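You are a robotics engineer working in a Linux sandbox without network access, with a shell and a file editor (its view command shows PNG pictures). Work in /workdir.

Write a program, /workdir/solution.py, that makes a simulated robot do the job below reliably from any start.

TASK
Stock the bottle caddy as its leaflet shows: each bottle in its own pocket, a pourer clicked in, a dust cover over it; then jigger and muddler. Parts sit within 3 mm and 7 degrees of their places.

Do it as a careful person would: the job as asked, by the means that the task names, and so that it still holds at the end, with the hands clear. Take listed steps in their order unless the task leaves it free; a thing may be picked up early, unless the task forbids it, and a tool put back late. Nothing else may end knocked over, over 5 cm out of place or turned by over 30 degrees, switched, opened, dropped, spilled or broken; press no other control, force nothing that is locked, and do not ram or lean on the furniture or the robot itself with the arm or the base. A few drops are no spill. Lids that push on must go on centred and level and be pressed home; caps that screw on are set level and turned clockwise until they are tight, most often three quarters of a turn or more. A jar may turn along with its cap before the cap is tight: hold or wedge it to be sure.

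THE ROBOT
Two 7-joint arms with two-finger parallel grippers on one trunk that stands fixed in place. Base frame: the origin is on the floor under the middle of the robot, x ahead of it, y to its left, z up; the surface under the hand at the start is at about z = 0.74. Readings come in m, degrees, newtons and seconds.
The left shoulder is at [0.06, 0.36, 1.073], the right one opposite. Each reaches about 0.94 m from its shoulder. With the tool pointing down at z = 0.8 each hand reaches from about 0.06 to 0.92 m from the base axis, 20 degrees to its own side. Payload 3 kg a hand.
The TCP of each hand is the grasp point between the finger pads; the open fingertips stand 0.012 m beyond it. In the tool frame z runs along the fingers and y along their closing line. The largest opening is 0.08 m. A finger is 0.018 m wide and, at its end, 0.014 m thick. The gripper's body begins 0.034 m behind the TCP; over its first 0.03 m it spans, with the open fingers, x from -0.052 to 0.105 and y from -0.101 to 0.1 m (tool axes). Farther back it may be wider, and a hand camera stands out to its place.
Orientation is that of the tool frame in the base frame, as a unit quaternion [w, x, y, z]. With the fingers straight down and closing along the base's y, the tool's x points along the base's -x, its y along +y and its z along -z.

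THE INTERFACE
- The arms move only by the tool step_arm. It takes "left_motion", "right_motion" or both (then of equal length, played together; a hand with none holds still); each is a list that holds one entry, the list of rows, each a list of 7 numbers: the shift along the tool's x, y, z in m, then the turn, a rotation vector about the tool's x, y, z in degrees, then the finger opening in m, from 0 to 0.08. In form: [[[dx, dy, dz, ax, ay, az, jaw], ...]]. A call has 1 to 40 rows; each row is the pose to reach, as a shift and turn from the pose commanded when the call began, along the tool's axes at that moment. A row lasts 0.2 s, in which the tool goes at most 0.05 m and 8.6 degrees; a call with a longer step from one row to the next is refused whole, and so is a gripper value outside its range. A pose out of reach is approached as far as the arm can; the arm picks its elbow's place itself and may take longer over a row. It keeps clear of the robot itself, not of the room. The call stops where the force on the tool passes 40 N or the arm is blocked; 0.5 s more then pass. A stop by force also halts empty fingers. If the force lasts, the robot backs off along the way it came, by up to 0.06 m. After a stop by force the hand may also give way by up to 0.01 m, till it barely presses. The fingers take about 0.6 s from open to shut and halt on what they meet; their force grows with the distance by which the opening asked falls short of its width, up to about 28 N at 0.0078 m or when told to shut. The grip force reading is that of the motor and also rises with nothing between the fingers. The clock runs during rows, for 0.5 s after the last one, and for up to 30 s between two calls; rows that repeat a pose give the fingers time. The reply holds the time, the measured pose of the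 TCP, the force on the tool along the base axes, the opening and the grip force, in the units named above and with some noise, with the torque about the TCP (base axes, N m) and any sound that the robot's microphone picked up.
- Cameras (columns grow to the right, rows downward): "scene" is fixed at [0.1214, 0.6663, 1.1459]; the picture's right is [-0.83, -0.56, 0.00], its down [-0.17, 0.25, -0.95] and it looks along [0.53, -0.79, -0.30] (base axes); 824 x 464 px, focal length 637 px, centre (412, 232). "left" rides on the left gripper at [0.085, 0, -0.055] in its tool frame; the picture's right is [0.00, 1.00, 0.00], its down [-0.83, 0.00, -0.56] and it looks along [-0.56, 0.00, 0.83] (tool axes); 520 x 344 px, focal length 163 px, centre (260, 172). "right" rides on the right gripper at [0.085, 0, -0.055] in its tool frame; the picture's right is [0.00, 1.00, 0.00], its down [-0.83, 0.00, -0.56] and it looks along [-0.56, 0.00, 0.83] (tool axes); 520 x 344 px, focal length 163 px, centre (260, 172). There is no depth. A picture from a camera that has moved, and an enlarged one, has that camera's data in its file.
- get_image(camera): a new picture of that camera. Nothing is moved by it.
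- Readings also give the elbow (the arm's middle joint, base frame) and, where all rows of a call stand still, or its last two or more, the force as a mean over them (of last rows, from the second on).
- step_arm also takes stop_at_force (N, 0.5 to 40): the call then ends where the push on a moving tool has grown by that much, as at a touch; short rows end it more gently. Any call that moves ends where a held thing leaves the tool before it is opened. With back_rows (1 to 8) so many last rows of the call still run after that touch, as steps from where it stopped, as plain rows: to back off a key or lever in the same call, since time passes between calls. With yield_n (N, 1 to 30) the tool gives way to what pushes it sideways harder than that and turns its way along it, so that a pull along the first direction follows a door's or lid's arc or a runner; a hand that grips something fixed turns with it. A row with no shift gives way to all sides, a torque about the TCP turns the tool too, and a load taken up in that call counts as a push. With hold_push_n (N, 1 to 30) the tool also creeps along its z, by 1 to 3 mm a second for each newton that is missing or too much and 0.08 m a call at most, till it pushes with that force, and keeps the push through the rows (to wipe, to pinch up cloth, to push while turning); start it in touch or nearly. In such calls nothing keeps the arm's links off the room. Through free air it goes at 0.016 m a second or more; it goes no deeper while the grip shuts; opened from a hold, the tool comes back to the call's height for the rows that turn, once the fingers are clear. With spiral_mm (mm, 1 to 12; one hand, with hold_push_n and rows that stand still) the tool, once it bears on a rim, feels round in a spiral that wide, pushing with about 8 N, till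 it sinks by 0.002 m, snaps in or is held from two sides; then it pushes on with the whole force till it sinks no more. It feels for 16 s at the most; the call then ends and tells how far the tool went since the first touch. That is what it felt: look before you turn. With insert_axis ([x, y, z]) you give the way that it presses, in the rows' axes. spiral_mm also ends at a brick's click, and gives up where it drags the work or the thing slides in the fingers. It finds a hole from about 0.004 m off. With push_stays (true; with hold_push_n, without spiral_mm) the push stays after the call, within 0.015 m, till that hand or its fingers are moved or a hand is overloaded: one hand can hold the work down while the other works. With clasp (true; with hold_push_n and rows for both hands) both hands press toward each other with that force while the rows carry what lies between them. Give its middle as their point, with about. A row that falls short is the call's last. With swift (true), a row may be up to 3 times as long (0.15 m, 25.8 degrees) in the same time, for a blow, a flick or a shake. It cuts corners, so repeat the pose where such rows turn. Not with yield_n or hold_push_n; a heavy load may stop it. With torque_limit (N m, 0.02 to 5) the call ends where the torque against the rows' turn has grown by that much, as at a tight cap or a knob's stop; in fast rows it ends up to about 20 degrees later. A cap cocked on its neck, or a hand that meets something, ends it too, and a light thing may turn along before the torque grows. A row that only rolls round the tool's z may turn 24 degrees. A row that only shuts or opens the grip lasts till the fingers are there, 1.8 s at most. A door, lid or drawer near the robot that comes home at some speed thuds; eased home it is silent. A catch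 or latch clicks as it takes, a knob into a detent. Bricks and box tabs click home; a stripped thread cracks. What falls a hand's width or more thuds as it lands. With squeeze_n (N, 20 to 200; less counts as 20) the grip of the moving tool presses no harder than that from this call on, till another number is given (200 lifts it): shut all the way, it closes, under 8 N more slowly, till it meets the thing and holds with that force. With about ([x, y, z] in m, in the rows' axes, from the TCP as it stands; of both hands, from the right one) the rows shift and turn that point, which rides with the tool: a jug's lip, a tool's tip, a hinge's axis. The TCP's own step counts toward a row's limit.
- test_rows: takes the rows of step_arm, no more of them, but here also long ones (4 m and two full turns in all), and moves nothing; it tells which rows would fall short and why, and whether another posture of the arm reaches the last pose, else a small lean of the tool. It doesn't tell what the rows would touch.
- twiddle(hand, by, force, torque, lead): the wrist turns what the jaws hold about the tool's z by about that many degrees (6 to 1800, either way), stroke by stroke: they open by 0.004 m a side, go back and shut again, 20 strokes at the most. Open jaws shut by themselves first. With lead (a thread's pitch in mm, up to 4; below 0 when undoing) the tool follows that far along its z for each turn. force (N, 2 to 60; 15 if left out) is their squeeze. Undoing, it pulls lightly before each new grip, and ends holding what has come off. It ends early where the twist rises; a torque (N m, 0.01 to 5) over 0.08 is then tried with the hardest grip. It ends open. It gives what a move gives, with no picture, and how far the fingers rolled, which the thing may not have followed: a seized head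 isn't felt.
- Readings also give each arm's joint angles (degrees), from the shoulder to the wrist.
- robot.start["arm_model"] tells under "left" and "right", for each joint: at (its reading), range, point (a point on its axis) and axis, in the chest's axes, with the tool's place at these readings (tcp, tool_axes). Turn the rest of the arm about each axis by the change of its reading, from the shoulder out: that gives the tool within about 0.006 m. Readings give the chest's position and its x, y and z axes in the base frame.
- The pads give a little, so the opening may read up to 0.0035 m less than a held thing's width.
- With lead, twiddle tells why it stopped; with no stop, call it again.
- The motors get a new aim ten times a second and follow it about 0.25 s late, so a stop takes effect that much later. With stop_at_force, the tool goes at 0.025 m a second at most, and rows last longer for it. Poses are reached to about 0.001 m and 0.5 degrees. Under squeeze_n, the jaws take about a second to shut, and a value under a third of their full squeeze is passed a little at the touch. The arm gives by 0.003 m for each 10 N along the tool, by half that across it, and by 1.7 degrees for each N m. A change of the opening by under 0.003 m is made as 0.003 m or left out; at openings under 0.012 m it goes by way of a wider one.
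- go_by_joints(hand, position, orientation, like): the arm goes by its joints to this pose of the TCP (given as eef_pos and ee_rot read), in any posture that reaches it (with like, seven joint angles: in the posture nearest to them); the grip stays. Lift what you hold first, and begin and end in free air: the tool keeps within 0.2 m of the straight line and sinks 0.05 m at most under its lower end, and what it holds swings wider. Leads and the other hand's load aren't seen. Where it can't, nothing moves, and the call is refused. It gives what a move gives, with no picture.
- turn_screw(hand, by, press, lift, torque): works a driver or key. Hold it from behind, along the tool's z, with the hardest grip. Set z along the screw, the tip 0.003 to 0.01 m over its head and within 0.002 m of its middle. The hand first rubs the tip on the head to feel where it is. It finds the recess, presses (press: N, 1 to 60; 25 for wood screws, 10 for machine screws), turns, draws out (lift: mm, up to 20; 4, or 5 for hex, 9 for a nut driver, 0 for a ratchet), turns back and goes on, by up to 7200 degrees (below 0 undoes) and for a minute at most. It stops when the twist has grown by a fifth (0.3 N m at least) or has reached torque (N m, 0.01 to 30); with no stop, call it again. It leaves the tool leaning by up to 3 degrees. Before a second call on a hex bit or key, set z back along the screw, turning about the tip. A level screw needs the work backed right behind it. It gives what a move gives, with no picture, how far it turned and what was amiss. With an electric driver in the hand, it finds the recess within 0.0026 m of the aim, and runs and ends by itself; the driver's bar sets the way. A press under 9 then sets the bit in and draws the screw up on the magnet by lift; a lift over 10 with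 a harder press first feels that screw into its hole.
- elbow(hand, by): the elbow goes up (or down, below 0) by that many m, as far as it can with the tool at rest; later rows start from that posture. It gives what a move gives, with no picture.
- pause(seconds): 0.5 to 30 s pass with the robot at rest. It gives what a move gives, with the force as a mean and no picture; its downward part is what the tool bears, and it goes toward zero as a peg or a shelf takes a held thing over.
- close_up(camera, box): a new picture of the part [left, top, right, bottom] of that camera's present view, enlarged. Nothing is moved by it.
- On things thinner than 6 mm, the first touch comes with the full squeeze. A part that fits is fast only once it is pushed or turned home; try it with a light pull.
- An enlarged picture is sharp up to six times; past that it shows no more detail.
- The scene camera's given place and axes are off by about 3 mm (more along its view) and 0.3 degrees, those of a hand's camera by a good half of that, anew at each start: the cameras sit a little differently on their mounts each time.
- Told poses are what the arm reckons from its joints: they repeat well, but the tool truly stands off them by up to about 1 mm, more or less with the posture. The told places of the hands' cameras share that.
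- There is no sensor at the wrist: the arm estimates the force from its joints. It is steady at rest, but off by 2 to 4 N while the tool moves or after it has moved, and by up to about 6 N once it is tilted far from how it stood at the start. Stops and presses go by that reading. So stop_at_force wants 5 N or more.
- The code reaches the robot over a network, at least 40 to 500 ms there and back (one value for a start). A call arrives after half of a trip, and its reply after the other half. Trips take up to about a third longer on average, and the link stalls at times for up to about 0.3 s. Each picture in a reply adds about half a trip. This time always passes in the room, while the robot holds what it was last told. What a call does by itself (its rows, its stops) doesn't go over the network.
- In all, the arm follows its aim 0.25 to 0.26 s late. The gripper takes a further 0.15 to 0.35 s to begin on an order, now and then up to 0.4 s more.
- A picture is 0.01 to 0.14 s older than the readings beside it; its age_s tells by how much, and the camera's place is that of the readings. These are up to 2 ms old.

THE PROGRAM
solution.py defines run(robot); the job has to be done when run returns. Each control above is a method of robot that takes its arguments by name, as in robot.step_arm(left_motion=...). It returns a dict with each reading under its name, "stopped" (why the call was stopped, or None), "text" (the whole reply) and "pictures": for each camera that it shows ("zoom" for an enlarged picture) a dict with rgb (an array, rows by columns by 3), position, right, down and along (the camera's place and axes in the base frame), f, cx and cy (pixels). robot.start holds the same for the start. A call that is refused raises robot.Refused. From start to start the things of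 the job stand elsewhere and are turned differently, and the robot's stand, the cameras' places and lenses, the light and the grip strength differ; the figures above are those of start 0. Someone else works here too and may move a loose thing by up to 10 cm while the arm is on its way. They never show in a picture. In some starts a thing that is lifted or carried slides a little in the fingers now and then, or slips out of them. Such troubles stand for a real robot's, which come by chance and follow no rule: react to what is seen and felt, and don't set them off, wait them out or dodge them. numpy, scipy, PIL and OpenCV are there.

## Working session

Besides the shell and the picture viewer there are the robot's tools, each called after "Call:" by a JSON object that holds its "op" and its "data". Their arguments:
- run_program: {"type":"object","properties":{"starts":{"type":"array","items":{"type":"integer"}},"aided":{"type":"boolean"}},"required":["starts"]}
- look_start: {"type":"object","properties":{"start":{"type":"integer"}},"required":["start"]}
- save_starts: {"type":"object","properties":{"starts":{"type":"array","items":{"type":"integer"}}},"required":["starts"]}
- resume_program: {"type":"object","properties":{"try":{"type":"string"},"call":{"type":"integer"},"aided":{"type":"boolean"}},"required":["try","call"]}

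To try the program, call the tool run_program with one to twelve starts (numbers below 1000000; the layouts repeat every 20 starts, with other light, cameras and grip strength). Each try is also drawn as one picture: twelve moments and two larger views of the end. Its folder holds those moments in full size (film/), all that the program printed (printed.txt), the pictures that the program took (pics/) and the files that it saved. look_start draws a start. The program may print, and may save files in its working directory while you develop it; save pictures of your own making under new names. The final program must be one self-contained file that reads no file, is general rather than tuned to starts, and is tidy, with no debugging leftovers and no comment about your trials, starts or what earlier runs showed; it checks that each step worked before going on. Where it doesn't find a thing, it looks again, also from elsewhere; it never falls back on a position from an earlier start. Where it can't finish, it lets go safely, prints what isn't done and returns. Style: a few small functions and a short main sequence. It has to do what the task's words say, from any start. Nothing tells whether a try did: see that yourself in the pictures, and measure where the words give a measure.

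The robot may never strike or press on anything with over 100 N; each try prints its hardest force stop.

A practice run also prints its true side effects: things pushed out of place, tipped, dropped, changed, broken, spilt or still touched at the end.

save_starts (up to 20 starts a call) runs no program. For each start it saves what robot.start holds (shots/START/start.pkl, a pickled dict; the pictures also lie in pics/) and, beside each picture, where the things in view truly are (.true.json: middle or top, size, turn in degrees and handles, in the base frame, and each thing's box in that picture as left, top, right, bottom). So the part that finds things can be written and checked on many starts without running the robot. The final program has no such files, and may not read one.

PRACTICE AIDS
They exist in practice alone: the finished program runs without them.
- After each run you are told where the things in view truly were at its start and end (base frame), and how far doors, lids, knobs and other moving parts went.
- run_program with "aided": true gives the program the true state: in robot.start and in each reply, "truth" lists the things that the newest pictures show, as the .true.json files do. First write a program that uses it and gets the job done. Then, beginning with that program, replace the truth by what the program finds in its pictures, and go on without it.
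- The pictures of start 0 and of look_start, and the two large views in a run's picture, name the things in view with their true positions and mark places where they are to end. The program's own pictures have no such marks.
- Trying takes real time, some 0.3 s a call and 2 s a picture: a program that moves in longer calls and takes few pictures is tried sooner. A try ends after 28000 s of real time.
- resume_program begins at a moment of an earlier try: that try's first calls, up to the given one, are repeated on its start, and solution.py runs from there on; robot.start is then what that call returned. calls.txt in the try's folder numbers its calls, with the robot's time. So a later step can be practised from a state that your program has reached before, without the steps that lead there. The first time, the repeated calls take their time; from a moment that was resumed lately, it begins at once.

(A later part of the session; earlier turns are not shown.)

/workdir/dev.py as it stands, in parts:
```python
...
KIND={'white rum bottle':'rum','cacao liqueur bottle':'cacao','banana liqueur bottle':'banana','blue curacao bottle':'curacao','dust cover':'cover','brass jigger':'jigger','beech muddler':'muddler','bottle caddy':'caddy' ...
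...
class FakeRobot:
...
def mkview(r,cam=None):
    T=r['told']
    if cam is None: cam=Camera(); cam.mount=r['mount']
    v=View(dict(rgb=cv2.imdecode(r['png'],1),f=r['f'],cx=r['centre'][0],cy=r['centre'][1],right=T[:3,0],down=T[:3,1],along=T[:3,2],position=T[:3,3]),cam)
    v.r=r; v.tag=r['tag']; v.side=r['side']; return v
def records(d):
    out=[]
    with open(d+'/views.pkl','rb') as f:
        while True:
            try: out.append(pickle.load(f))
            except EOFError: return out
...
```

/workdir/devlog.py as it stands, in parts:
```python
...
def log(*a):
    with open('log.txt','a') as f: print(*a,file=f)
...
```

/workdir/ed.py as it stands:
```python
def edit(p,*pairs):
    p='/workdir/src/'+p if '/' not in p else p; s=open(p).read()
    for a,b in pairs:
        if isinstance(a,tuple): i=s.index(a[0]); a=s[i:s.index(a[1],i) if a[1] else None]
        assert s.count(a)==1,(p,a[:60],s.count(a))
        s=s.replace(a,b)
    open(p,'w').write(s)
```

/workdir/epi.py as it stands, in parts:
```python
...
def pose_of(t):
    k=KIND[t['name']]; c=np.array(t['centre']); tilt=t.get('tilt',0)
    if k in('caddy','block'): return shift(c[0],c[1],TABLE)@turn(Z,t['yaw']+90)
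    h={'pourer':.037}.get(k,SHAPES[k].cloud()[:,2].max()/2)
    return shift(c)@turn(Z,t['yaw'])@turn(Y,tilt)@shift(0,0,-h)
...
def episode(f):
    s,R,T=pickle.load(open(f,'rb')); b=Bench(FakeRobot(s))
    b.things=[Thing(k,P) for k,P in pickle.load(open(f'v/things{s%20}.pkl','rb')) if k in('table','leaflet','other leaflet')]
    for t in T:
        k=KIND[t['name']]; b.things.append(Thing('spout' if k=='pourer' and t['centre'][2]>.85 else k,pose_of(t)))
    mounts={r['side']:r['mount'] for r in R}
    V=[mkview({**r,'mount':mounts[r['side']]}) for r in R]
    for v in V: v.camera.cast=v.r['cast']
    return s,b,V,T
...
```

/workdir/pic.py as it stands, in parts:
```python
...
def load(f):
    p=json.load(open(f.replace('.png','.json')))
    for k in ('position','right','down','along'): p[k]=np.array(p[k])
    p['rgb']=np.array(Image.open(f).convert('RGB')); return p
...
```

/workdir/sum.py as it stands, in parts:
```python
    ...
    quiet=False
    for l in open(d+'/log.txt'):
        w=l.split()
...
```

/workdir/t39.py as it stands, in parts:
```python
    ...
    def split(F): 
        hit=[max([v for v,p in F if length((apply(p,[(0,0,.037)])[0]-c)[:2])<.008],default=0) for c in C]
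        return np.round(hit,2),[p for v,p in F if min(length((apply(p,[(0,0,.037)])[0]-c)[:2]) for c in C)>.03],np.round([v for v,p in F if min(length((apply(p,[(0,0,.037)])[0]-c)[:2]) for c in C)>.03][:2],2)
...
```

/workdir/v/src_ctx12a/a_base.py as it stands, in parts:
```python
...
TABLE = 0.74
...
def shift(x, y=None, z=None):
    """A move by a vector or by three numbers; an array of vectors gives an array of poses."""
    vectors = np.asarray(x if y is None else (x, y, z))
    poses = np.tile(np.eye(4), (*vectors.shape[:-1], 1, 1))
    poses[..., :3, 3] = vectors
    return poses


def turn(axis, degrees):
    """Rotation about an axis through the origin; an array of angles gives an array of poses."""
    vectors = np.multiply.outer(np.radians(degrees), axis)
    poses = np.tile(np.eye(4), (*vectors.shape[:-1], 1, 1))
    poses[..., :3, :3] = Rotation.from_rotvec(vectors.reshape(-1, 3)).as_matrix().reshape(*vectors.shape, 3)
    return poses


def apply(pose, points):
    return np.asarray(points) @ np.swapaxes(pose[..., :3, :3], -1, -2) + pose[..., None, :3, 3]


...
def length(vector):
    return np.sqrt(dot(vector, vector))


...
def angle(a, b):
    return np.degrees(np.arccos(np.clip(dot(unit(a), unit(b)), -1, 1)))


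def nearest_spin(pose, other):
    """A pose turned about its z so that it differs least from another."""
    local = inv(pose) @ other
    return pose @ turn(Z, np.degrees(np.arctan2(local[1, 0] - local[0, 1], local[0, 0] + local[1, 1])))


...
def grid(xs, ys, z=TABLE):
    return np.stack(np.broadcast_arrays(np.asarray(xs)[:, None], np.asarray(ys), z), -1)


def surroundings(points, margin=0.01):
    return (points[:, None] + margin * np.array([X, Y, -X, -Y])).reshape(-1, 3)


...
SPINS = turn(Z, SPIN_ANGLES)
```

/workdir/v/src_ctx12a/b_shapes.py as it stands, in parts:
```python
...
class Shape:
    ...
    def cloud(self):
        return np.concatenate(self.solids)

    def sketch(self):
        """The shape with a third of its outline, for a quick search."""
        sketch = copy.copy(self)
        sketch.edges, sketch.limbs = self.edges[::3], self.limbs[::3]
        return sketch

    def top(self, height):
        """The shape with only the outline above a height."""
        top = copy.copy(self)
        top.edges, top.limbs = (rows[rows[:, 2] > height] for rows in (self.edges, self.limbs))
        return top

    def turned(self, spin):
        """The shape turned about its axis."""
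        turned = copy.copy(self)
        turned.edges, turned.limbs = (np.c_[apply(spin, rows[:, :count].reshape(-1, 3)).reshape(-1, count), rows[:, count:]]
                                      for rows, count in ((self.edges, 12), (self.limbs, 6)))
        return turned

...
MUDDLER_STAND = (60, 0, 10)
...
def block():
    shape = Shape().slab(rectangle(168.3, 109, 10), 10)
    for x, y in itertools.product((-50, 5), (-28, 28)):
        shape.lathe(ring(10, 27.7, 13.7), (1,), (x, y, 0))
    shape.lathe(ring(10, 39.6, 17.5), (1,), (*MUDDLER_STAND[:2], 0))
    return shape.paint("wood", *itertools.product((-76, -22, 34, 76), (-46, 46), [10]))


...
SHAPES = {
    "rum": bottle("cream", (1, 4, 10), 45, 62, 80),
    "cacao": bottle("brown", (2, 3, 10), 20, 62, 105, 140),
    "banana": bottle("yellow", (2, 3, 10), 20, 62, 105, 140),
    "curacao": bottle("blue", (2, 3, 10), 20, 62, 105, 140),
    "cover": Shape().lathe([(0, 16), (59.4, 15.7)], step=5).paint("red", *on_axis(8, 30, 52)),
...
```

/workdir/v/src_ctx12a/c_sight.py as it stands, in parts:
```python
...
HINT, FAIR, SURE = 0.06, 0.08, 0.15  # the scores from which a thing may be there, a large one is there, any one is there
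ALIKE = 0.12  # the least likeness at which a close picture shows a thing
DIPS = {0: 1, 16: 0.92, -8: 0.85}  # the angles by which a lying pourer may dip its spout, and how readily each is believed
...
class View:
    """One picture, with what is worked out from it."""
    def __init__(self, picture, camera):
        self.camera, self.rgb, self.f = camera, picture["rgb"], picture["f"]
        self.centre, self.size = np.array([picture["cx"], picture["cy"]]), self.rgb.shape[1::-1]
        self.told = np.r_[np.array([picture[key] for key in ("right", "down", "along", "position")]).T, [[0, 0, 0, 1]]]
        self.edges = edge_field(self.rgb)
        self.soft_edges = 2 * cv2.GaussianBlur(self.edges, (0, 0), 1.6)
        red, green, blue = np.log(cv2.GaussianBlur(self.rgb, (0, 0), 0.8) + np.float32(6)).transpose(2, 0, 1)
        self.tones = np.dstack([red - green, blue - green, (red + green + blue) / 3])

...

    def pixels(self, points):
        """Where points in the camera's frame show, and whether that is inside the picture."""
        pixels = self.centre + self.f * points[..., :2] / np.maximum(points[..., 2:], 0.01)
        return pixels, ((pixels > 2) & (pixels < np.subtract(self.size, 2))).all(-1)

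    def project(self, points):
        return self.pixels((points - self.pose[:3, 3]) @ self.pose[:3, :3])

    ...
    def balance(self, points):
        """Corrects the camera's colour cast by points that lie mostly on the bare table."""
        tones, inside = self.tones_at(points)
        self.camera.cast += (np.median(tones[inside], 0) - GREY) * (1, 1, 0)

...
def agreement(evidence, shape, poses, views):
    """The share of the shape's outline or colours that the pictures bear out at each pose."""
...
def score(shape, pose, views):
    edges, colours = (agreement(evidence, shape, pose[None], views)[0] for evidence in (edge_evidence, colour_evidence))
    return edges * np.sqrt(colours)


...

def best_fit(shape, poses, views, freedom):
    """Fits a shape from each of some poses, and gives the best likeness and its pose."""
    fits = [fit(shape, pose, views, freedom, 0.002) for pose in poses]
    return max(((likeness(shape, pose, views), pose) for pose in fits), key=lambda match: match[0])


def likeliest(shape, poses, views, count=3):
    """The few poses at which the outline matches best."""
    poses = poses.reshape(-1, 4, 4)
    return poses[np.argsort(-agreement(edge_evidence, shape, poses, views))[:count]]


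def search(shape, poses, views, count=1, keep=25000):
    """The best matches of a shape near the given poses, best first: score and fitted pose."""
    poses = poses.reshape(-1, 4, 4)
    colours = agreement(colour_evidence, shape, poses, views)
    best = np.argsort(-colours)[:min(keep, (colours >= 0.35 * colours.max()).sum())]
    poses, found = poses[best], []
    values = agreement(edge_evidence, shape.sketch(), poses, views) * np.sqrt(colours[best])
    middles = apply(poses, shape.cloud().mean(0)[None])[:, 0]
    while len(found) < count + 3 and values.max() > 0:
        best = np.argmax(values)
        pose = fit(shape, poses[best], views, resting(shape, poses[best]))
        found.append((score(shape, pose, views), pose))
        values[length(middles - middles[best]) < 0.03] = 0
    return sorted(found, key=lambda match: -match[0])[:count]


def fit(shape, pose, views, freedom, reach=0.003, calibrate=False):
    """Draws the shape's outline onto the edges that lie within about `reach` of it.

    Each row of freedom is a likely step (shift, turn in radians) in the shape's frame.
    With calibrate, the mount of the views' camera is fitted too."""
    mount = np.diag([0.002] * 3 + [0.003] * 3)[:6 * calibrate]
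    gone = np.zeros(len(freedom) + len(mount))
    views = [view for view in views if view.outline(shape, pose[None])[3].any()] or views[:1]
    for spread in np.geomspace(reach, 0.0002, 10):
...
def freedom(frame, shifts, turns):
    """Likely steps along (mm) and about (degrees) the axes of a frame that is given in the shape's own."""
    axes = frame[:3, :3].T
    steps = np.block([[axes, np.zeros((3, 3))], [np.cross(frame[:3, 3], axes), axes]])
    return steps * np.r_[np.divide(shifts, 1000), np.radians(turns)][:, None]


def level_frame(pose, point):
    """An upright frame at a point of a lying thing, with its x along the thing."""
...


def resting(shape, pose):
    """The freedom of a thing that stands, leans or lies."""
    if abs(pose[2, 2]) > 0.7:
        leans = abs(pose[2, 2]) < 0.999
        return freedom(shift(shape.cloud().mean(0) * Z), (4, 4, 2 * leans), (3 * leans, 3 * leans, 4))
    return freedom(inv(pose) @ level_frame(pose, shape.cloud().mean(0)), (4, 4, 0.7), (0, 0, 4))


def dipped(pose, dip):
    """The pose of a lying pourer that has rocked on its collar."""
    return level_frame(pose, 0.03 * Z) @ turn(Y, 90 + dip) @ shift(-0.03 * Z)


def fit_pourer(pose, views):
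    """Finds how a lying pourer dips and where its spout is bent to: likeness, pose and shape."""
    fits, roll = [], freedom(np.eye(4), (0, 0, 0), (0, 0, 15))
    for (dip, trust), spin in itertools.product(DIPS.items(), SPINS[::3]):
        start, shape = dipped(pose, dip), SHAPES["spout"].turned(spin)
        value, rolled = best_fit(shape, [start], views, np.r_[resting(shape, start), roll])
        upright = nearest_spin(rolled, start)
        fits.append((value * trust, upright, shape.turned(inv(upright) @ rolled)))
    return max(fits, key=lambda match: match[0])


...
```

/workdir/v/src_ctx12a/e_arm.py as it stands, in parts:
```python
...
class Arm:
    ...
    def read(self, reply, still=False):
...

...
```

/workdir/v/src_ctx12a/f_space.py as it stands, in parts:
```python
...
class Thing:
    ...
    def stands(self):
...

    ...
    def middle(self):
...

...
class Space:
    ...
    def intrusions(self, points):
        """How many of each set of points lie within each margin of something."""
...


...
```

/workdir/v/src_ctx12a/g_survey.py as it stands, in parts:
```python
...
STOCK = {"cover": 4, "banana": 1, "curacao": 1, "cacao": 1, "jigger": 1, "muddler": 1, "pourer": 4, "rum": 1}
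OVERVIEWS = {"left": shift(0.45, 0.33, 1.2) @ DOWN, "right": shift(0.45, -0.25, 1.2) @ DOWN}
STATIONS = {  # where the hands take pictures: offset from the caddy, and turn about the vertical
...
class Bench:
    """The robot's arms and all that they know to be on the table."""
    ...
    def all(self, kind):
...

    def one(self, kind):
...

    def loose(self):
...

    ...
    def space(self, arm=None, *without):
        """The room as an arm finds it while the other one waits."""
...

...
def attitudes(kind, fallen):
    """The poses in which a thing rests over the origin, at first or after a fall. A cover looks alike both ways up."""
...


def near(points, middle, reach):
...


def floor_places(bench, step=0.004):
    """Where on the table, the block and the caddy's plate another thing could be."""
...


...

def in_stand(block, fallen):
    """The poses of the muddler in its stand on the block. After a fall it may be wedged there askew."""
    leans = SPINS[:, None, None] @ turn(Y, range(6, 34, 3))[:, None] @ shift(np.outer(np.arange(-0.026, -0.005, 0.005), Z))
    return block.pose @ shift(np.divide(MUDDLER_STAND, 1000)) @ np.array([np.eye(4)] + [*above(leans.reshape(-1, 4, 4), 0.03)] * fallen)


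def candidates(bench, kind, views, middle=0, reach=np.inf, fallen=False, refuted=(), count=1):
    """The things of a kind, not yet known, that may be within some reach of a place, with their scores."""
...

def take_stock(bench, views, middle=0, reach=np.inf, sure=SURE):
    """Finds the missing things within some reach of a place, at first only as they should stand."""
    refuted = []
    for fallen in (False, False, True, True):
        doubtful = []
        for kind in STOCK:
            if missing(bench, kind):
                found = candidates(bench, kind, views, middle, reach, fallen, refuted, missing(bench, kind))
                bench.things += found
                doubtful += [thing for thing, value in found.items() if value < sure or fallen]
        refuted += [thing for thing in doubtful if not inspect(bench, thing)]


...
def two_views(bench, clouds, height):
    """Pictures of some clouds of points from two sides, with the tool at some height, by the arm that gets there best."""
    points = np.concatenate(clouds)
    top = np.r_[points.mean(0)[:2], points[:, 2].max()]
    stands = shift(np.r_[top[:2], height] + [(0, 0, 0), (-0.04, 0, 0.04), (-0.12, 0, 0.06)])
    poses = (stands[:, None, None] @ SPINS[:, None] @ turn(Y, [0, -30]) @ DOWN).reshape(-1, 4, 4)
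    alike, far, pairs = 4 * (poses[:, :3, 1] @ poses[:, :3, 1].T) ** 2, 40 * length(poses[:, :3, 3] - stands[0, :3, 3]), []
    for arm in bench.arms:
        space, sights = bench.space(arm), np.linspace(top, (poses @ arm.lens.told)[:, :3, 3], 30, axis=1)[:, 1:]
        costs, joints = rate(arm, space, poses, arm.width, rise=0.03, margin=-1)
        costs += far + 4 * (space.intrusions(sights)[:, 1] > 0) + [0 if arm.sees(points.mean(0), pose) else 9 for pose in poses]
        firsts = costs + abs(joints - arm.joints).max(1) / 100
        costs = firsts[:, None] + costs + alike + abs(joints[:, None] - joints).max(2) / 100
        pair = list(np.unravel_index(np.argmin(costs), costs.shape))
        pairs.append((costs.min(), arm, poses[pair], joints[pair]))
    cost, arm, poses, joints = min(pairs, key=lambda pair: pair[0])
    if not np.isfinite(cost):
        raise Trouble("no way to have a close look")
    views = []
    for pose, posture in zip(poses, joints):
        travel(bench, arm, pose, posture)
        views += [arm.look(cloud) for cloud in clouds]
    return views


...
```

```bash
cd /workdir; cat > /tmp/e.py <<'E'
from ed import edit
edit('c_sight.py',(('def resting(shape, pose):','def dipped'),'''def resting(shape, pose, propped=False):
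    """The freedom of a thing that stands or lies on a level surface, or else leans or is propped up on something."""
    if abs(pose[2, 2]) > 0.7:
        leans = abs(pose[2, 2]) < 0.999
        return freedom(shift(shape.cloud().mean(0) * Z), (4, 4, 2 * leans), (3 * leans, 3 * leans, 4))
    return freedom(inv(pose) @ level_frame(pose, shape.cloud().mean(0)), (4, 4, 3 if propped else 0.7), (0, 4 * propped, 4))


'''),
(('def fit_pourer(pose, views):',None),'''def fit_pourer(pose, views, dips):
    """Finds how a lying pourer dips and where its spout is bent to: likeness, pose and shape."""
    fits, roll = [], freedom(np.eye(4), (0, 0, 0), (0, 0, 15))
    for (dip, trust), spin in itertools.product(dips.items(), SPINS[::3]):
        start, shape = dipped(pose, dip), SHAPES["spout"].turned(spin)
        value, rolled = best_fit(shape, [start], views, np.r_[resting(shape, start), roll])
        upright = nearest_spin(rolled, start)
        fits.append((value * trust, upright, shape.turned(inv(upright) @ rolled)))
    return max(fits, key=lambda match: match[0])


def match(thing, views, propped):
    """The best match of a thing within a centimetre of its pose: likeness, pose and shape."""
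    shape, steps = SHAPES[thing.kind], np.arange(-0.01, 0.011, 0.004 if propped else 0.002)
    pivot = level_frame(thing.pose, apply(inv(thing.pose), [thing.middle()])[0])
    turns = turn(Z, [0] if thing.stands() else np.arange(-16, 17, 8 if propped else 4))
    if propped:
        turns = shift(np.outer((0, 0.005, 0.01, 0.015), Z))[:, None, None] @ turns[:, None] @ turn(Y, range(-30, 31, 10))
    poses = shift(grid(steps, steps, 0).reshape(-1, 1, 3)) @ pivot @ turns.reshape(-1, 4, 4) @ inv(pivot) @ thing.pose
    value, pose = best_fit(shape, likeliest(shape, poses, views), views, resting(shape, thing.pose, propped))
    if thing.kind == "pourer":
        value, pose, shape = fit_pourer(pose, views, {angle(pose[:3, 2], Z) - 90: 1} if propped else DIPS)
    return value * (0.8 if propped else 1), pose, shape


def locate(thing, views, rough=False):
    """Corrects the pose of a thing that close pictures show, on even or rough ground; gives the likeness, or else 0."""
    matches = [match(thing, views, propped) for propped in {False, rough and abs(thing.pose[2, 2]) < 0.7}]
    value, pose, shape = max(matches, key=lambda match: match[0])
    note("spot", thing, value, pose)
    if value < ALIKE * (1.15 if thing.kind == "pourer" else 1.4):
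        return 0
    thing.pose, thing.shape = pose, shape
    return value
'''))
E
PYTHONPATH=. python3 /tmp/e.py
cat > t77.py <<'E'
"""replays the inspects of some runs"""
import re; __name__='x'; exec(open('epi.py').read())
LAST=[0]
def note(*a):
    if a[0]=='spot': LAST[0]=a[2:]
def bench_true(s,R,n):
    b=Bench(FakeRobot(s)); b.things=[Thing(k,P) for k,P in pickle.load(open(f'v/things{s%20}.pkl','rb')) if k in('table','leaflet','other leaflet','caddy','block')]
    T=[]
    for r in [r for r in R if r['n']<=n][::-1][:40]:
        for t in r['truth']:
            k=KIND.get(t['name'])
            if k in STOCK and t['centre'][2]>.7 and sum(o['name']==t['name'] for o in T)<STOCK[k] and not any(o['name']==t['name'] and length(np.subtract(o['centre'],t['centre']))<.02 for o in T): T.append(t)
    return b,T
def casts(R,b):
    cast={}; cy=b.one('caddy').pose[:2,3]
    for r in R[:2]:
        v=mkview(r); v.balance(grid(cy[0]+np.arange(-.22,.1,.01),cy[1]+np.arange(-.35,.45,.01))); cast[r['side']]=v.camera.cast
    return cast
def inspects(d):
    s=int(d.split('start')[-1]); R=records(d); cast=None; seen=set()
    for l in open(d+'/log.txt'):
        m=re.match(r'\s*inspect (\d+) (\w+) \[(.*)\]',l)
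        if not m: continue
        n,k,c=int(m.group(1)),m.group(2),np.array([float(x) for x in m.group(3).split()])
        key=(k,*(c*50).round())
        if key in seen: continue
        seen.add(key)
        W=[r for r in R if r['n']>n][:2]
        if len(W)<2: continue
        b,T=bench_true(s,R,W[1]['n']); cast=cast or casts(R,b); V=[mkview(r) for r in W]
        if not all(v.project(c[None])[1][0] for v in V): continue
        for v in V: v.camera.cast=cast[v.side]
        for t in T:
            if (t.get('tilt',0)<5 and not(KIND[t['name']]==k and length(c-t['centre'])<.05)) or t['centre'][2]>.9:
                kk=KIND[t['name']]; b.things.append(Thing('spout' if kk=='pourer' else kk,pose_of(t),stocked=t['centre'][2]>.83))
        yield s,n,k,c,b,T,V
if len(sys.argv)>1 and sys.argv[0]=='t77.py':
  for d in sys.argv[2:]:
    for s,n,k,c,b,T,V in inspects(d):
        if k not in sys.argv[1]: continue
        for th in candidates(b,k,V,c,.035 if k!='muddler' else .06,True):
            out=[]
            for rough in(False,True):
                t=copy.copy(th); t0=time.time(); locate(t,V,rough); val,t.pose=LAST[0]
                tr=min([x for x in T if KIND[x['name']]==k],key=lambda x:length(t.middle()-x['centre']),default=dict(centre=np.zeros(3)))
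                ax=apply(t.pose,np.linspace(0,t.shape.cloud()[:,2].max(),12)[:,None]*Z)
                out.append('%.2f e%3.0f tilt%3.0f/%3d col%.2f in%2d %.1fs'%(val,min(999,1000*length(t.middle()-tr['centre'])),angle(t.pose[:3,2],Z),tr.get('tilt',0),agreement(colour_evidence,SHAPES[k],t.pose[None],V)[0]*(len(SHAPES[k].spots)*2+1)/(len(SHAPES[k].spots)*2),b.space().intrusions(ax)[0],time.time()-t0))
            if val>.1: print(s,n,k[:3],*out,sep=' | ',flush=True)
E
ls runs/*/views.pkl | tr '\n' ' ' | sed 's/runs.//g; s/.views.pkl//g; s/_start/:/g'; export OMP_NUM_THREADS=1 OPENBLAS_NUM_THREADS=1; (python3 t77.py cover,jigger,muddler runs/045_start3{41,38} runs/044_start321 > o1.txt 2>&1 &); python3 t77.py cover,jigger,muddler runs/045_start3{29,30,33,35} > o2.txt 2>&1; sleep 30; cat o1.txt o2.txt
```

```text
012:42 012:50 013:61 013:74 014:60 014:62 014:63 014:64 014:65 014:66 014:67 014:68 014:69 014:74 015:70 015:71 015:72 015:73 015:74 015:75 015:76 015:77 015:78 015:79 017:10 018:10 019:10 020:10 022:106 022:107 022:114 022:119 023:120 023:128 026:7 028:164 028:170 029:192 030:213 036:261 036:265 036:273 039:262 039:263 040:263 040:298 041:301 041:302 041:304 041:305 042:309 042:312 042:313 042:316 043:315 043:323 044:321 044:324 044:325 044:326 044:327 044:328 045:329 045:330 045:333 045:335 045:338 045:341 341 | 826 | mud | 0.16 e502 tilt 17/ 91 col0.41 in 3 0.1s | 0.16 e502 tilt 17/ 91 col0.41 in 3 0.1s
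341 | 843 | mud | 0.20 e  2 tilt 90/ 91 col0.90 in 0 0.2s | 0.21 e 17 tilt 60/ 91 col0.41 in 3 0.9s
341 | 1589 | cov | 0.44 e  1 tilt  0/  0 col0.67 in 0 0.1s | 0.44 e  1 tilt  0/  0 col0.67 in 0 0.1s
341 | 1595 | cov | 0.44 e  0 tilt  0/  0 col0.73 in 0 0.1s | 0.44 e  0 tilt  0/  0 col0.73 in 0 0.1s
341 | 2497 | jig | 0.14 e 12 tilt 90/ 71 col0.80 in 0 0.2s | 0.14 e 12 tilt 90/ 71 col0.80 in 0 0.5s
341 | 2530 | jig | 0.13 e  3 tilt 90/ 71 col0.83 in 0 0.1s | 0.18 e  3 tilt 71/ 71 col1.00 in 0 0.5s
341 | 2572 | jig | 0.13 e108 tilt 90/ 71 col0.58 in 0 0.1s | 0.13 e108 tilt 90/ 71 col0.58 in 0 0.5s
341 | 2599 | jig | 0.15 e  3 tilt 90/ 71 col1.00 in 0 0.2s | 0.35 e  1 tilt 71/ 71 col0.83 in 0 0.7s
341 | 2606 | jig | 0.16 e  2 tilt 90/ 71 col1.00 in 0 0.2s | 0.34 e  2 tilt 70/ 71 col0.83 in 0 0.7s
341 | 2696 | jig | 0.14 e  4 tilt 90/ 71 col0.51 in 0 0.2s | 0.34 e  2 tilt 70/ 71 col0.83 in 0 0.8s
341 | 2767 | jig | 0.12 e  4 tilt 90/ 71 col0.83 in 0 0.3s | 0.34 e  1 tilt 70/ 71 col0.83 in 0 0.5s
341 | 2819 | jig | 0.10 e298 tilt 90/ 71 col0.61 in 4 0.2s | 0.10 e298 tilt 90/ 71 col0.61 in 4 0.5s
341 | 2838 | jig | 0.13 e 96 tilt 90/ 71 col0.43 in 5 0.1s | 0.13 e 96 tilt 90/ 71 col0.43 in 5 0.5s
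341 | 2934 | jig | 0.12 e209 tilt 90/ 71 col0.03 in 5 0.2s | 0.12 e209 tilt 90/ 71 col0.03 in 5 0.5s
341 | 2980 | jig | 0.14 e 10 tilt 90/ 71 col0.84 in 0 0.1s | 0.36 e  2 tilt 71/ 71 col0.87 in 0 0.5s
341 | 2999 | jig | 0.12 e 20 tilt 90/ 71 col0.49 in 0 0.1s | 0.13 e 14 tilt 71/ 71 col1.00 in 0 0.5s
341 | 3013 | jig | 0.12 e 34 tilt 90/ 71 col0.33 in 0 0.1s | 0.12 e 34 tilt 90/ 71 col0.33 in 0 0.5s
341 | 3184 | jig | 0.13 e447 tilt 90/ 71 col0.72 in 0 0.1s | 0.13 e447 tilt 90/ 71 col0.72 in 0 0.5s
338 | 1082 | cov | 0.42 e  1 tilt  0/  0 col0.67 in 0 0.1s | 0.42 e  1 tilt  0/  0 col0.67 in 0 0.1s
338 | 1097 | cov | 0.12 e 34 tilt 90/ 19 col0.50 in 0 0.1s | 0.12 e 34 tilt 90/ 19 col0.50 in 0 0.3s
338 | 1107 | cov | 0.52 e  1 tilt 90/ 90 col0.99 in 0 0.1s | 0.52 e  1 tilt 90/ 90 col0.99 in 0 0.3s
338 | 1115 | cov | 0.19 e 18 tilt 90/ 19 col1.00 in 3 0.1s | 0.19 e 18 tilt 90/ 19 col1.00 in 3 0.4s
338 | 1226 | cov | 0.47 e  1 tilt 90/ 90 col1.00 in 0 0.1s | 0.47 e  1 tilt 90/ 90 col1.00 in 0 0.3s
321 | 410 | mud | 0.38 e  1 tilt 21/ 21 col0.96 in 2 0.1s | 0.38 e  1 tilt 21/ 21 col0.96 in 2 0.1s
321 | 430 | mud | 0.17 e 15 tilt 23/ 21 col0.84 in 3 0.1s | 0.17 e 15 tilt 23/ 21 col0.84 in 3 0.1s
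321 | 438 | mud | 0.20 e 13 tilt 15/ 21 col0.64 in 1 0.1s | 0.20 e 13 tilt 15/ 21 col0.64 in 1 0.1s
321 | 608 | mud | 0.31 e  1 tilt  0/  0 col0.90 in12 0.1s | 0.31 e  1 tilt  0/  0 col0.90 in12 0.1s
329 | 624 | cov | 0.47 e  1 tilt  0/  0 col0.84 in 0 0.1s | 0.47 e  1 tilt  0/  0 col0.84 in 0 0.1s
329 | 631 | cov | 0.43 e  1 tilt  0/  0 col0.84 in 0 0.1s | 0.43 e  1 tilt  0/  0 col0.84 in 0 0.1s
329 | 872 | cov | 0.22 e  9 tilt 90/ 92 col1.00 in 0 0.2s | 0.31 e  2 tilt 88/ 92 col1.00 in 0 0.4s
329 | 929 | cov | 0.28 e  8 tilt 90/ 92 col0.91 in 0 0.2s | 0.35 e  2 tilt 91/ 92 col0.74 in 0 0.5s
330 | 1194 | cov | 0.50 e  0 tilt  0/  0 col0.98 in 0 0.1s | 0.50 e  0 tilt  0/  0 col0.98 in 0 0.1s
330 | 1201 | cov | 0.30 e  0 tilt 90/ 90 col0.99 in 0 0.1s | 0.30 e  0 tilt 90/ 90 col0.99 in 0 0.4s
330 | 1752 | cov | 0.47 e  1 tilt 90/ 90 col1.00 in 0 0.2s | 0.47 e  1 tilt 90/ 90 col1.00 in 0 0.5s
333 | 769 | cov | 0.42 e  1 tilt 90/ 89 col1.00 in 0 0.2s | 0.42 e  1 tilt 90/ 89 col1.00 in 0 0.4s
333 | 884 | cov | 0.47 e  3 tilt 90/ 90 col1.00 in 0 0.2s | 0.47 e  3 tilt 90/ 90 col1.00 in 0 0.4s
333 | 1022 | cov | 0.47 e  1 tilt 90/ 90 col1.00 in 0 0.1s | 0.47 e  1 tilt 90/ 90 col1.00 in 0 0.4s
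335 | 980 | cov | 0.40 e  1 tilt 90/ 90 col1.00 in 0 0.1s | 0.40 e  1 tilt 90/ 90 col1.00 in 0 0.4s
335 | 1143 | cov | 0.44 e  1 tilt  0/  0 col1.00 in 0 0.1s | 0.44 e  1 tilt  0/  0 col1.00 in 0 0.1s
```

```bash
cd /workdir; cp v/src_ctx12a/c_sight.py src/c_sight.py; cat > /tmp/e.py <<'E'
from ed import edit
edit('c_sight.py',(('def resting(shape, pose):','def dipped'),'''def resting(shape, pose):
    """The freedom of a thing that stands or lies on a level surface."""
    if abs(pose[2, 2]) > 0.7:
        return freedom(np.eye(4), (4, 4, 0), (0, 0, 4))
    return freedom(inv(pose) @ level_frame(pose, shape.cloud().mean(0)), (4, 4, 0.7), (0, 0, 4))


'''),
('''        self.camera, self.rgb, self.f = camera, picture["rgb"], picture["f"]
''','''        self.picture, self.camera, self.rgb, self.f = picture, camera, picture["rgb"], picture["f"]
'''),
('''    def pixels(self, points):
''','''    def reduced(self, point):
        """The picture with at most a pixel to the mm round a point, for a search in coarse steps."""
        scale = min(1, 1000 * length(self.pose[:3, 3] - point) / self.f)
        rgb = cv2.resize(self.rgb, None, fx=scale, fy=scale, interpolation=cv2.INTER_AREA)
        return View({**self.picture, "rgb": rgb, **{key: self.picture[key] * scale for key in ("f", "cx", "cy")}}, self.camera)

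    def pixels(self, points):
'''),
(('def search(shape','def fit(shape'),'''def ranked(shape, poses, views, keep=25000):
    """Those poses at which the colours match, with a quick score for each."""
    poses = poses.reshape(-1, 4, 4)
    colours = agreement(colour_evidence, shape, poses, views)
    best = np.argsort(-colours)[:min(keep, (colours >= 0.35 * colours.max()).sum())]
    return poses[best], agreement(edge_evidence, shape.sketch(), poses[best], views) * np.sqrt(colours[best])


def search(shape, poses, views, count=1, **options):
    """The best matches of a resting shape near the given poses, best first: score and fitted pose."""
    (poses, values), found = ranked(shape, poses, views, **options), []
    middles = apply(poses, shape.cloud().mean(0)[None])[:, 0]
    while len(found) < count + 3 and values.max() > 0:
        best = np.argmax(values)
        pose = fit(shape, poses[best], views, resting(shape, poses[best]))
        found.append((score(shape, pose, views), pose))
        values[length(middles - middles[best]) < 0.03] = 0
    return sorted(found, key=lambda match: -match[0])[:count]


'''),
('''itertools.product(DIPS.items(), SPINS[::3]):''','''itertools.product({round(angle(pose[:3, 2], Z)) - 90: 0.85, **DIPS}.items(), SPINS[::3]):'''))
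edit('g_survey.py',(('def in_stand(','def take_stock'),'''def has_room(bench, thing):
    """Whether a thing keeps mostly out of the space that the known things fill."""
    axis = apply(thing.pose, np.linspace(0, thing.shape.cloud()[:, 2].max() * Z, 12))
    return bench.space(None, thing).intrusions(axis)[0] < 5


def candidates(bench, kind, views, middle=0, reach=np.inf, fallen=False, refuted=(), count=1):
    """The things of a kind, not yet known, that may be within some reach of a place, with their scores."""
    stands = [apply(block.pose, [np.divide(MUDDLER_STAND, 1000)]) for block in bench.all("block") if kind == "muddler"]
    places = np.concatenate([floor_places(bench), *stands])
    places = places[near(places, middle, reach)]
    for thing in [*bench.loose(), *refuted]:
        places = places[~near(places, thing.middle(), 0.022)]
    matches = search(SHAPES[kind], shift(places[:, None]) @ attitudes(kind, fallen), views, count) if len(places) else []
    note(kind, [(round(v, 2), p[:3, 3].round(3)) for v, p in matches])
    return {Thing(kind, pose): value for value, pose in matches if value > HINT and has_room(bench, Thing(kind, pose))}


def askew(kind, views, middle, reach):
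    """The best match near a place of a thing that leans against something or is propped up on it."""
    shape, steps = SHAPES[kind], np.arange(-reach, reach, 0.005)
    leans = np.concatenate([turn(Z, np.arange(0, 360, 15 / np.sin(np.radians(tilt)))) @ turn(Y, tilt) for tilt in range(15, 180, 15)])
    clouds = apply(leans, shape.cloud())
    leans = shift(-np.c_[clouds.mean(1)[:, :2], clouds.min(1)[:, 2]]) @ leans
    places = np.array([grid(middle[0] + steps, middle[1] + steps, TABLE + height) for height in (0, 0.008, 0.016, 0.024)])
    poses, values = ranked(shape, shift(places[near(places, middle, reach)][:, None]) @ leans, views)
    free = freedom(shift(shape.cloud().mean(0)), (4, 4, 4), (5, 5, 0))
    return Thing(kind, best_fit(shape, poses[np.argsort(-values)[:12]], views, free)[1])


def inspect(bench, thing):
    """Looks at a doubtful thing from above all that may stand near it. It is found there or close by, or else forgotten."""
    middle, reach = thing.middle(), max(0.035, 0 if thing.stands() else thing.shape.cloud()[:, 2].max() / 2.2)
    try:
        views = two_views(bench, [surroundings(thing.cloud(), reach - 0.01)], TABLE + 0.22)
    except Trouble:
        return False
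    finally:
        bench.things.remove(thing)
    coarse = [view.reduced(middle) for view in views]
    rivals = {thing: 1.1, **dict.fromkeys(candidates(bench, thing.kind, coarse, middle, reach, True), 1),
              askew(thing.kind, coarse, middle, reach): 0.8}
    values = {rival: locate(rival, views) * trust * has_room(bench, rival) for rival, trust in rivals.items()}
    best = max(values, key=values.get)
    if values[best] > PLAIN.get(thing.kind, 0.22):
        bench.things.append(best)
    return best in bench.things


'''),
('''OVERVIEWS =''','''PLAIN = {"pourer": 0.14, "rum": 0.17}  # the least likeness of faint things that are looked at closely
OVERVIEWS ='''),
('''    stands = shift(np.r_[top[:2], height] + [(0, 0, 0), (-0.04, 0, 0.04), (-0.12, 0, 0.06)])
''','''    stands = shift(np.r_[top[:2], height] + [(0, 0, 0), (-0.04, 0, 0.04), (-0.12, 0, 0.06), (-0.06, 0.07, 0.03)])
'''))
E
PYTHONPATH=. python3 /tmp/e.py
cat > t78.py <<'E'
exec(open('t77.py').read())
SP=[]
def note(*a):
    if a[0]=='spot': SP.append(a[1:])
for d in sys.argv[2:]:
    for s,n,k,c,b,T,V in inspects(d):
        if k not in sys.argv[1]: continue
        two_views=lambda *a: V
        h=SHAPES[k].cloud()[:,2].max()/2; up=k!='pourer' and c[2]>TABLE+h-.002
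        th=Thing(k,shift(c)@turn(Y,0 if up else 90)@shift(-h*Z)); b.things.append(th); SP.clear(); t0=time.time(); ok=inspect(b,th); out=[]
        for t,val,P in SP:
            t=Thing(k,P); tr=min([x for x in T if KIND[x['name']]==k],key=lambda x:length(t.middle()-x['centre']),default=dict(centre=np.zeros(3)))
            out.append('%.2f e%3.0f t%3.0f/%3d c%.1f%s'%(val,min(999,1000*length(t.middle()-tr['centre'])),angle(P[:3,2],Z),tr.get('tilt',0),agreement(colour_evidence,SHAPES[k],P[None],V)[0],' ' if has_room(b,t) or ok else 'X'))
        if max(x[1] for x in SP)>.115: print(s,n,k[:3],int(ok),*out,'%.0fs'%(time.time()-t0),sep='|',flush=True)
E
export OMP_NUM_THREADS=1 OPENBLAS_NUM_THREADS=1; (python3 t78.py cover,jigger,muddler runs/045_start341 > o1.txt 2>&1 &); python3 t78.py cover,jigger,muddler runs/045_start3{29,30,33,35,38} runs/044_start321 > o2.txt 2>&1; sleep 20; cat o1.txt o2.txt
```

```text
341|843|mud|1|0.13 e  2 t 90/ 91 c0.8 |0.20 e  2 t 90/ 91 c0.8 |0.39 e  2 t 89/ 91 c0.3 |2s
341|1589|cov|1|0.04 e 39 t 90/  0 c0.0 |0.44 e  1 t  0/  0 c0.6 |0.33 e  5 t 11/  0 c0.6 |1s
341|1595|cov|1|0.07 e 19 t 90/  0 c0.3 |0.44 e  0 t  0/  0 c0.6 |0.27 e  5 t 12/  0 c0.6 |1s
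341|2037|cov|0|0.12 e344 t 90/  0 c0.0X|0.16 e328 t 48/  0 c0.0 |1s
341|2073|cov|0|0.09 e344 t 90/  0 c0.0 |0.19 e315 t164/  0 c0.1X|1s
341|2497|jig|1|0.07 e 19 t  0/ 71 c0.1 |0.19 e  9 t 90/ 71 c0.8 |0.37 e  3 t 70/ 71 c0.6 |1s
341|2511|jig|0|0.04 e 69 t  0/ 71 c0.3 |0.16 e 45 t148/ 71 c0.7 |1s
341|2530|jig|0|0.06 e 36 t 90/ 71 c0.5 |0.12 e  4 t 90/ 71 c0.9 |0.22 e  8 t 71/ 71 c0.9 |2s
341|2572|jig|0|0.05 e100 t  0/ 71 c0.5 |0.13 e108 t 90/ 71 c0.5 |0.14 e 94 t123/ 71 c0.6 |1s
341|2599|jig|1|0.06 e 17 t 90/ 71 c0.7 |0.16 e  3 t 90/ 71 c0.9 |0.44 e  1 t 70/ 71 c0.7 |2s
341|2606|jig|1|0.01 e 33 t 90/ 71 c0.6 |0.16 e  2 t 90/ 71 c0.9 |0.42 e  2 t 70/ 71 c0.7 |1s
341|2696|jig|0|0.06 e 35 t 90/ 71 c0.4 |0.14 e  5 t 90/ 71 c0.4 |0.20 e 30 t 66/ 71 c0.6 |1s
341|2713|jig|0|0.05 e 85 t 90/ 71 c0.0 |0.10 e 75 t 90/ 71 c0.5 |0.12 e 84 t120/ 71 c0.5X|2s
341|2767|jig|0|0.12 e 34 t 90/ 71 c0.4 |0.12 e  4 t 90/ 71 c0.7 |0.21 e 32 t 58/ 71 c0.7 |2s
341|2790|jig|0|0.04 e200 t  0/ 71 c0.4X|0.15 e179 t132/ 71 c0.0X|1s
341|2819|jig|0|0.06 e261 t 90/ 71 c0.8X|0.10 e298 t 90/ 71 c0.5 |0.12 e250 t 48/ 71 c0.3 |1s
341|2856|jig|0|0.06 e 65 t  0/ 71 c0.1 |0.09 e 91 t 90/ 71 c0.8 |0.12 e 88 t121/ 71 c0.6 |1s
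341|2914|jig|0|0.04 e219 t  0/ 71 c0.3X|0.13 e248 t 45/ 71 c0.7X|1s
341|2934|jig|0|0.06 e236 t 90/ 71 c0.7X|0.06 e256 t 90/ 71 c0.7 |0.12 e244 t 42/ 71 c0.7 |2s
341|2980|jig|1|0.06 e 23 t  0/ 71 c0.7 |0.14 e 10 t 90/ 71 c0.7 |0.44 e  1 t 70/ 71 c0.8 |2s
341|2999|jig|0|0.05 e 46 t  0/ 71 c0.0 |0.12 e 20 t 90/ 71 c0.4 |0.15 e 23 t 61/ 71 c0.3 |1s
341|3013|jig|1|0.05 e 20 t  0/ 71 c0.6 |0.20 e  9 t 90/ 71 c0.7 |0.37 e  2 t 71/ 71 c0.7 |1s
341|3081|jig|0|0.05 e208 t 90/ 71 c0.0 |0.14 e230 t 90/ 71 c0.4 |0.12 e210 t 31/ 71 c0.4X|1s
341|3096|jig|0|0.07 e220 t  0/ 71 c0.9 |0.09 e211 t 90/ 71 c0.5 |0.14 e213 t 28/ 71 c0.9X|1s
341|3142|jig|0|0.06 e381 t  0/ 71 c0.2 |0.11 e384 t 90/ 71 c0.2 |0.16 e361 t 88/ 71 c0.5 |1s
341|3168|jig|0|0.08 e330 t  0/ 71 c0.4 |0.17 e352 t 95/ 71 c0.4X|1s
329|624|cov|1|0.07 e 23 t 90/  0 c0.3 |0.47 e  1 t  0/  0 c0.7 |0.46 e  1 t  0/  0 c0.7 |1s
329|631|cov|1|0.06 e 24 t 90/  0 c0.3 |0.43 e  1 t  0/  0 c0.7 |0.37 e  1 t  1/  0 c0.7 |1s
329|872|cov|1|0.05 e 18 t 90/ 92 c0.3 |0.22 e  9 t 90/ 92 c0.9 |0.39 e  2 t 89/ 92 c0.9 |1s
329|929|cov|1|0.02 e 15 t 90/ 92 c0.6 |0.27 e  9 t 90/ 92 c0.7 |0.44 e  2 t 88/ 92 c0.6 |1s
329|1137|cov|0|0.02 e124 t  0/ 92 c0.0 |0.16 e 86 t 73/ 92 c0.1X|1s
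330|1194|cov|1|0.08 e 23 t  0/  0 c0.3 |0.50 e  0 t  0/  0 c0.8 |0.34 e  6 t 13/  0 c0.7 |1s
330|1201|cov|1|0.05 e 23 t  0/ 90 c0.7 |0.30 e  0 t 90/ 90 c0.8 |0.32 e  1 t 92/ 90 c0.8 |1s
330|1752|cov|1|0.04 e 22 t  0/ 90 c0.9 |0.45 e  1 t 90/ 90 c0.9 |0.47 e  1 t 89/ 90 c0.9 |1s
333|762|cov|0|0.02 e164 t  0/  0 c0.0 |0.12 e182 t134/  0 c0.1 |1s
333|769|cov|1|0.08 e 11 t  0/ 89 c0.7 |0.42 e  1 t 90/ 89 c0.9 |0.42 e  0 t 91/ 89 c0.9 |1s
333|884|cov|1|0.03 e 14 t 90/ 90 c0.6 |0.46 e  2 t 90/ 90 c0.9 |0.47 e  3 t 90/ 90 c0.9 |1s
333|1022|cov|1|0.21 e 16 t 90/ 90 c0.6 |0.47 e  1 t 90/ 90 c0.9 |0.47 e  1 t 87/ 90 c0.9 |1s
335|980|cov|1|0.04 e 28 t  0/ 90 c0.7 |0.40 e  1 t 90/ 90 c0.9 |0.40 e  1 t 91/ 90 c0.9 |1s
335|1143|cov|1|0.46 e  1 t  0/  0 c0.9 |0.44 e  1 t  0/  0 c0.9 |0.30 e  3 t174/  0 c0.9 |1s
338|1082|cov|1|0.10 e 32 t  0/  0 c0.0 |0.42 e  1 t  0/  0 c0.6 |0.19 e 11 t154/  0 c0.3 |1s
338|1097|cov|1|0.12 e  8 t  0/ 19 c0.9 |0.15 e 29 t 90/ 19 c0.6 |0.29 e  6 t 18/ 19 c0.9 |1s
338|1107|cov|1|0.06 e 23 t  0/ 90 c0.4 |0.52 e  1 t 90/ 90 c0.8 |0.52 e  1 t 91/ 90 c0.9 |1s
338|1115|cov|1|0.04 e 30 t  0/ 19 c0.0 |0.19 e 18 t 90/ 19 c0.9 |0.47 e  2 t 18/ 19 c0.9 |1s
338|1226|cov|1|0.47 e  1 t 90/ 90 c0.9 |0.47 e  1 t 90/ 90 c0.9 |0.47 e  1 t 90/ 90 c0.9 |1s
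321|410|mud|0|0.08 e 28 t  0/ 21 c0.2 |0.27 e  7 t 17/ 21 c0.9 |2s
321|430|mud|0|0.08 e 21 t  0/ 21 c0.3 |0.08 e 21 t  0/ 21 c0.3 |0.15 e  7 t 15/ 21 c0.9 |1s
321|438|mud|0|0.03 e145 t 90/ 21 c0.0 |0.21 e101 t 90/ 21 c0.3 |0.18 e 79 t 45/ 21 c0.0 |2s
321|608|mud|1|0.24 e106 t 90/  0 c0.2 |0.23 e 92 t 90/  0 c0.1 |0.23 e 95 t 77/  0 c0.0 |2s
```

```bash
cd /workdir; cat > /tmp/e.py <<'E'
from ed import edit
edit('g_survey.py',('''    return Thing(kind, best_fit(shape, poses[np.argsort(-values)[:12]], views, free)[1])
''','''    poses = [fit(shape, pose, views, free, 0.004) for pose in poses[np.argsort(-values)[:24]]]
    return Thing(kind, best_fit(shape, poses, views, free)[1])
'''),
('''    values = {rival: locate(rival, views) * trust * has_room(bench, rival) for rival, trust in rivals.items()}
''','''    values = {rival: trust * locate(rival, views) * hue(rival, views) * has_room(bench, rival) for rival, trust in rivals.items()}
'''))
edit('c_sight.py',('''def best_fit(''','''def hue(thing, views):
    """1 if the pictures show enough of a thing's colours at its pose, else less."""
    return min(1, np.sqrt(agreement(colour_evidence, thing.shape, thing.pose[None], views)[0] / 0.4))


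def best_fit('''))
E
PYTHONPATH=. python3 /tmp/e.py
export OMP_NUM_THREADS=1 OPENBLAS_NUM_THREADS=1; (python3 t78.py cover,jigger,muddler runs/045_start341 runs/044_start321 runs/045_start338 > o1.txt 2>&1;  python3 t78.py pourer runs/045_start3{30,33,35,38} >> o1.txt 2>&1 )& python3 t78.py pourer,rum runs/045_start341 runs/04[1-3]_start3{01,02,04,05,09,12,13,16,15,23} runs/044_start32[4-8] > o2.txt 2>&1; wait; python3 - <<'E'
import re
for l in open('o1.txt').readlines()+open('o2.txt').readlines():
    w=l.strip().split('|')
    if len(w)<5: print(l,end=''); continue
    R=[(float(x[:4]),int(x[6:9]),float(x.split('c')[1][:3])) for x in w[4:-1]]
    true=min(r[1] for r in R)<12; best=max(R)
    if w[2]=='pou':
        if w[3]=='1' and true and R[-2][0]>R[-1][0]*.85 and R[-2][1]<4 and R[-2][2]>=.4: continue
        if w[3]=='0' and not true and best[0]<.14: continue
    elif (w[3]=='1')==true and (not true or best[1]<4): continue
    print(l,end='')
E
grep -c pou o1.txt o2.txt
```

```text
321|410|mud|1|0.08 e 28 t  0/ 21 c0.2 |0.34 e  4 t 20/ 21 c0.9 |2s
330|332|pou|1|0.07 e 15 t 90/ 90 c0.3 |0.13 e  5 t106/ 90 c0.8 |0.22 e  2 t 90/ 90 c0.8 |4s
330|735|pou|0|0.08 e255 t 90/ 90 c0.2 |0.21 e231 t 14/ 90 c0.2X|4s
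330|750|pou|0|0.04 e224 t 90/ 90 c0.4X|0.04 e240 t106/ 90 c0.3 |0.15 e205 t 25/ 90 c0.1 |4s
330|875|pou|0|0.03 e167 t 90/ 90 c0.1 |0.07 e158 t106/ 90 c0.2 |0.17 e185 t 27/ 90 c0.1X|4s
335|660|pou|0|0.02 e179 t 90/  0 c0.5 |0.15 e178 t150/  0 c0.5X|4s
335|704|pou|0|0.03 e234 t106/ 90 c0.2 |0.19 e235 t 11/  0 c0.2X|4s
335|712|pou|0|0.06 e243 t106/ 90 c0.2X|0.20 e269 t 14/ 90 c0.2X|4s
341|1214|pou|1|0.16 e  4 t106/ 90 c0.7 |0.20 e  4 t106/ 90 c0.7 |0.28 e  1 t 90/ 90 c0.8 |5s
341|1351|pou|0|0.03 e184 t106/  0 c0.1 |0.08 e194 t106/  0 c0.6 |0.17 e174 t147/  0 c0.7X|5s
341|1462|pou|0|0.04 e262 t 90/ 90 c0.2X|0.19 e251 t 27/ 90 c0.1X|4s
341|1819|pou|0|0.04 e208 t 90/ 90 c0.2 |0.05 e223 t106/ 90 c0.2 |0.19 e200 t 16/ 90 c0.1X|5s
341|1829|pou|0|0.03 e193 t 90/ 90 c0.2 |0.24 e187 t 25/ 90 c0.0X|3s
341|1837|pou|0|0.08 e211 t 90/  0 c0.2X|0.05 e206 t 90/  0 c0.4 |0.14 e171 t149/  0 c0.6 |4s
341|1878|pou|0|0.08 e229 t 90/ 90 c0.1X|0.15 e196 t148/ 90 c0.2 |3s
341|1886|pou|0|0.07 e233 t 90/ 90 c0.1X|0.12 e249 t106/ 90 c0.3X|0.26 e251 t 21/ 90 c0.2X|4s
341|1919|pou|1|0.03 e 26 t 82/ 90 c0.2 |0.24 e  1 t 90/ 90 c0.8 |0.29 e  1 t 90/ 90 c0.8 |4s
341|1995|pou|0|0.08 e 56 t 90/ 90 c0.0X|0.07 e 81 t106/ 90 c0.0 |0.18 e 83 t 90/ 90 c0.4X|4s
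341|2031|pou|0|0.06 e259 t 90/ 90 c0.2 |0.05 e261 t106/ 90 c0.2 |0.20 e243 t 23/ 90 c0.1X|5s
341|2408|pou|0|0.03 e195 t 90/ 90 c0.2 |0.26 e187 t 25/ 90 c0.0X|3s
341|2504|pou|0|0.03 e181 t106/  0 c0.5 |0.05 e194 t 90/  0 c0.3 |0.17 e173 t148/  0 c0.6 |5s
341|2686|pou|0|0.06 e214 t 82/ 90 c0.2 |0.03 e216 t106/ 90 c0.2 |0.17 e200 t 13/ 90 c0.2X|5s
341|2847|pou|0|0.07 e191 t 90/  0 c0.1 |0.14 e172 t148/  0 c0.7 |4s
341|2927|pou|1|0.03 e 33 t 90/ 90 c0.2 |0.09 e 38 t106/ 90 c0.2 |0.26 e  1 t 90/ 90 c0.8 |4s
341|3176|pou|0|0.04 e172 t106/  0 c0.0 |0.20 e198 t 90/  0 c0.0 |0.13 e136 t155/  0 c0.3 |4s
316|98|pou|1|0.02 e 35 t 82/ 90 c0.7 |0.17 e  4 t 90/ 90 c0.5 |0.23 e  2 t 90/ 90 c0.6 |4s
328|827|pou|0|0.03 e129 t106/ 90 c0.4X|0.15 e159 t148/ 90 c0.7X|3s
328|1827|pou|1|0.02 e 23 t 82/ 90 c0.2 |0.17 e  2 t 90/ 90 c0.6 |0.21 e  1 t 90/ 90 c0.9 |4s
o1.txt:20
o2.txt:48
```

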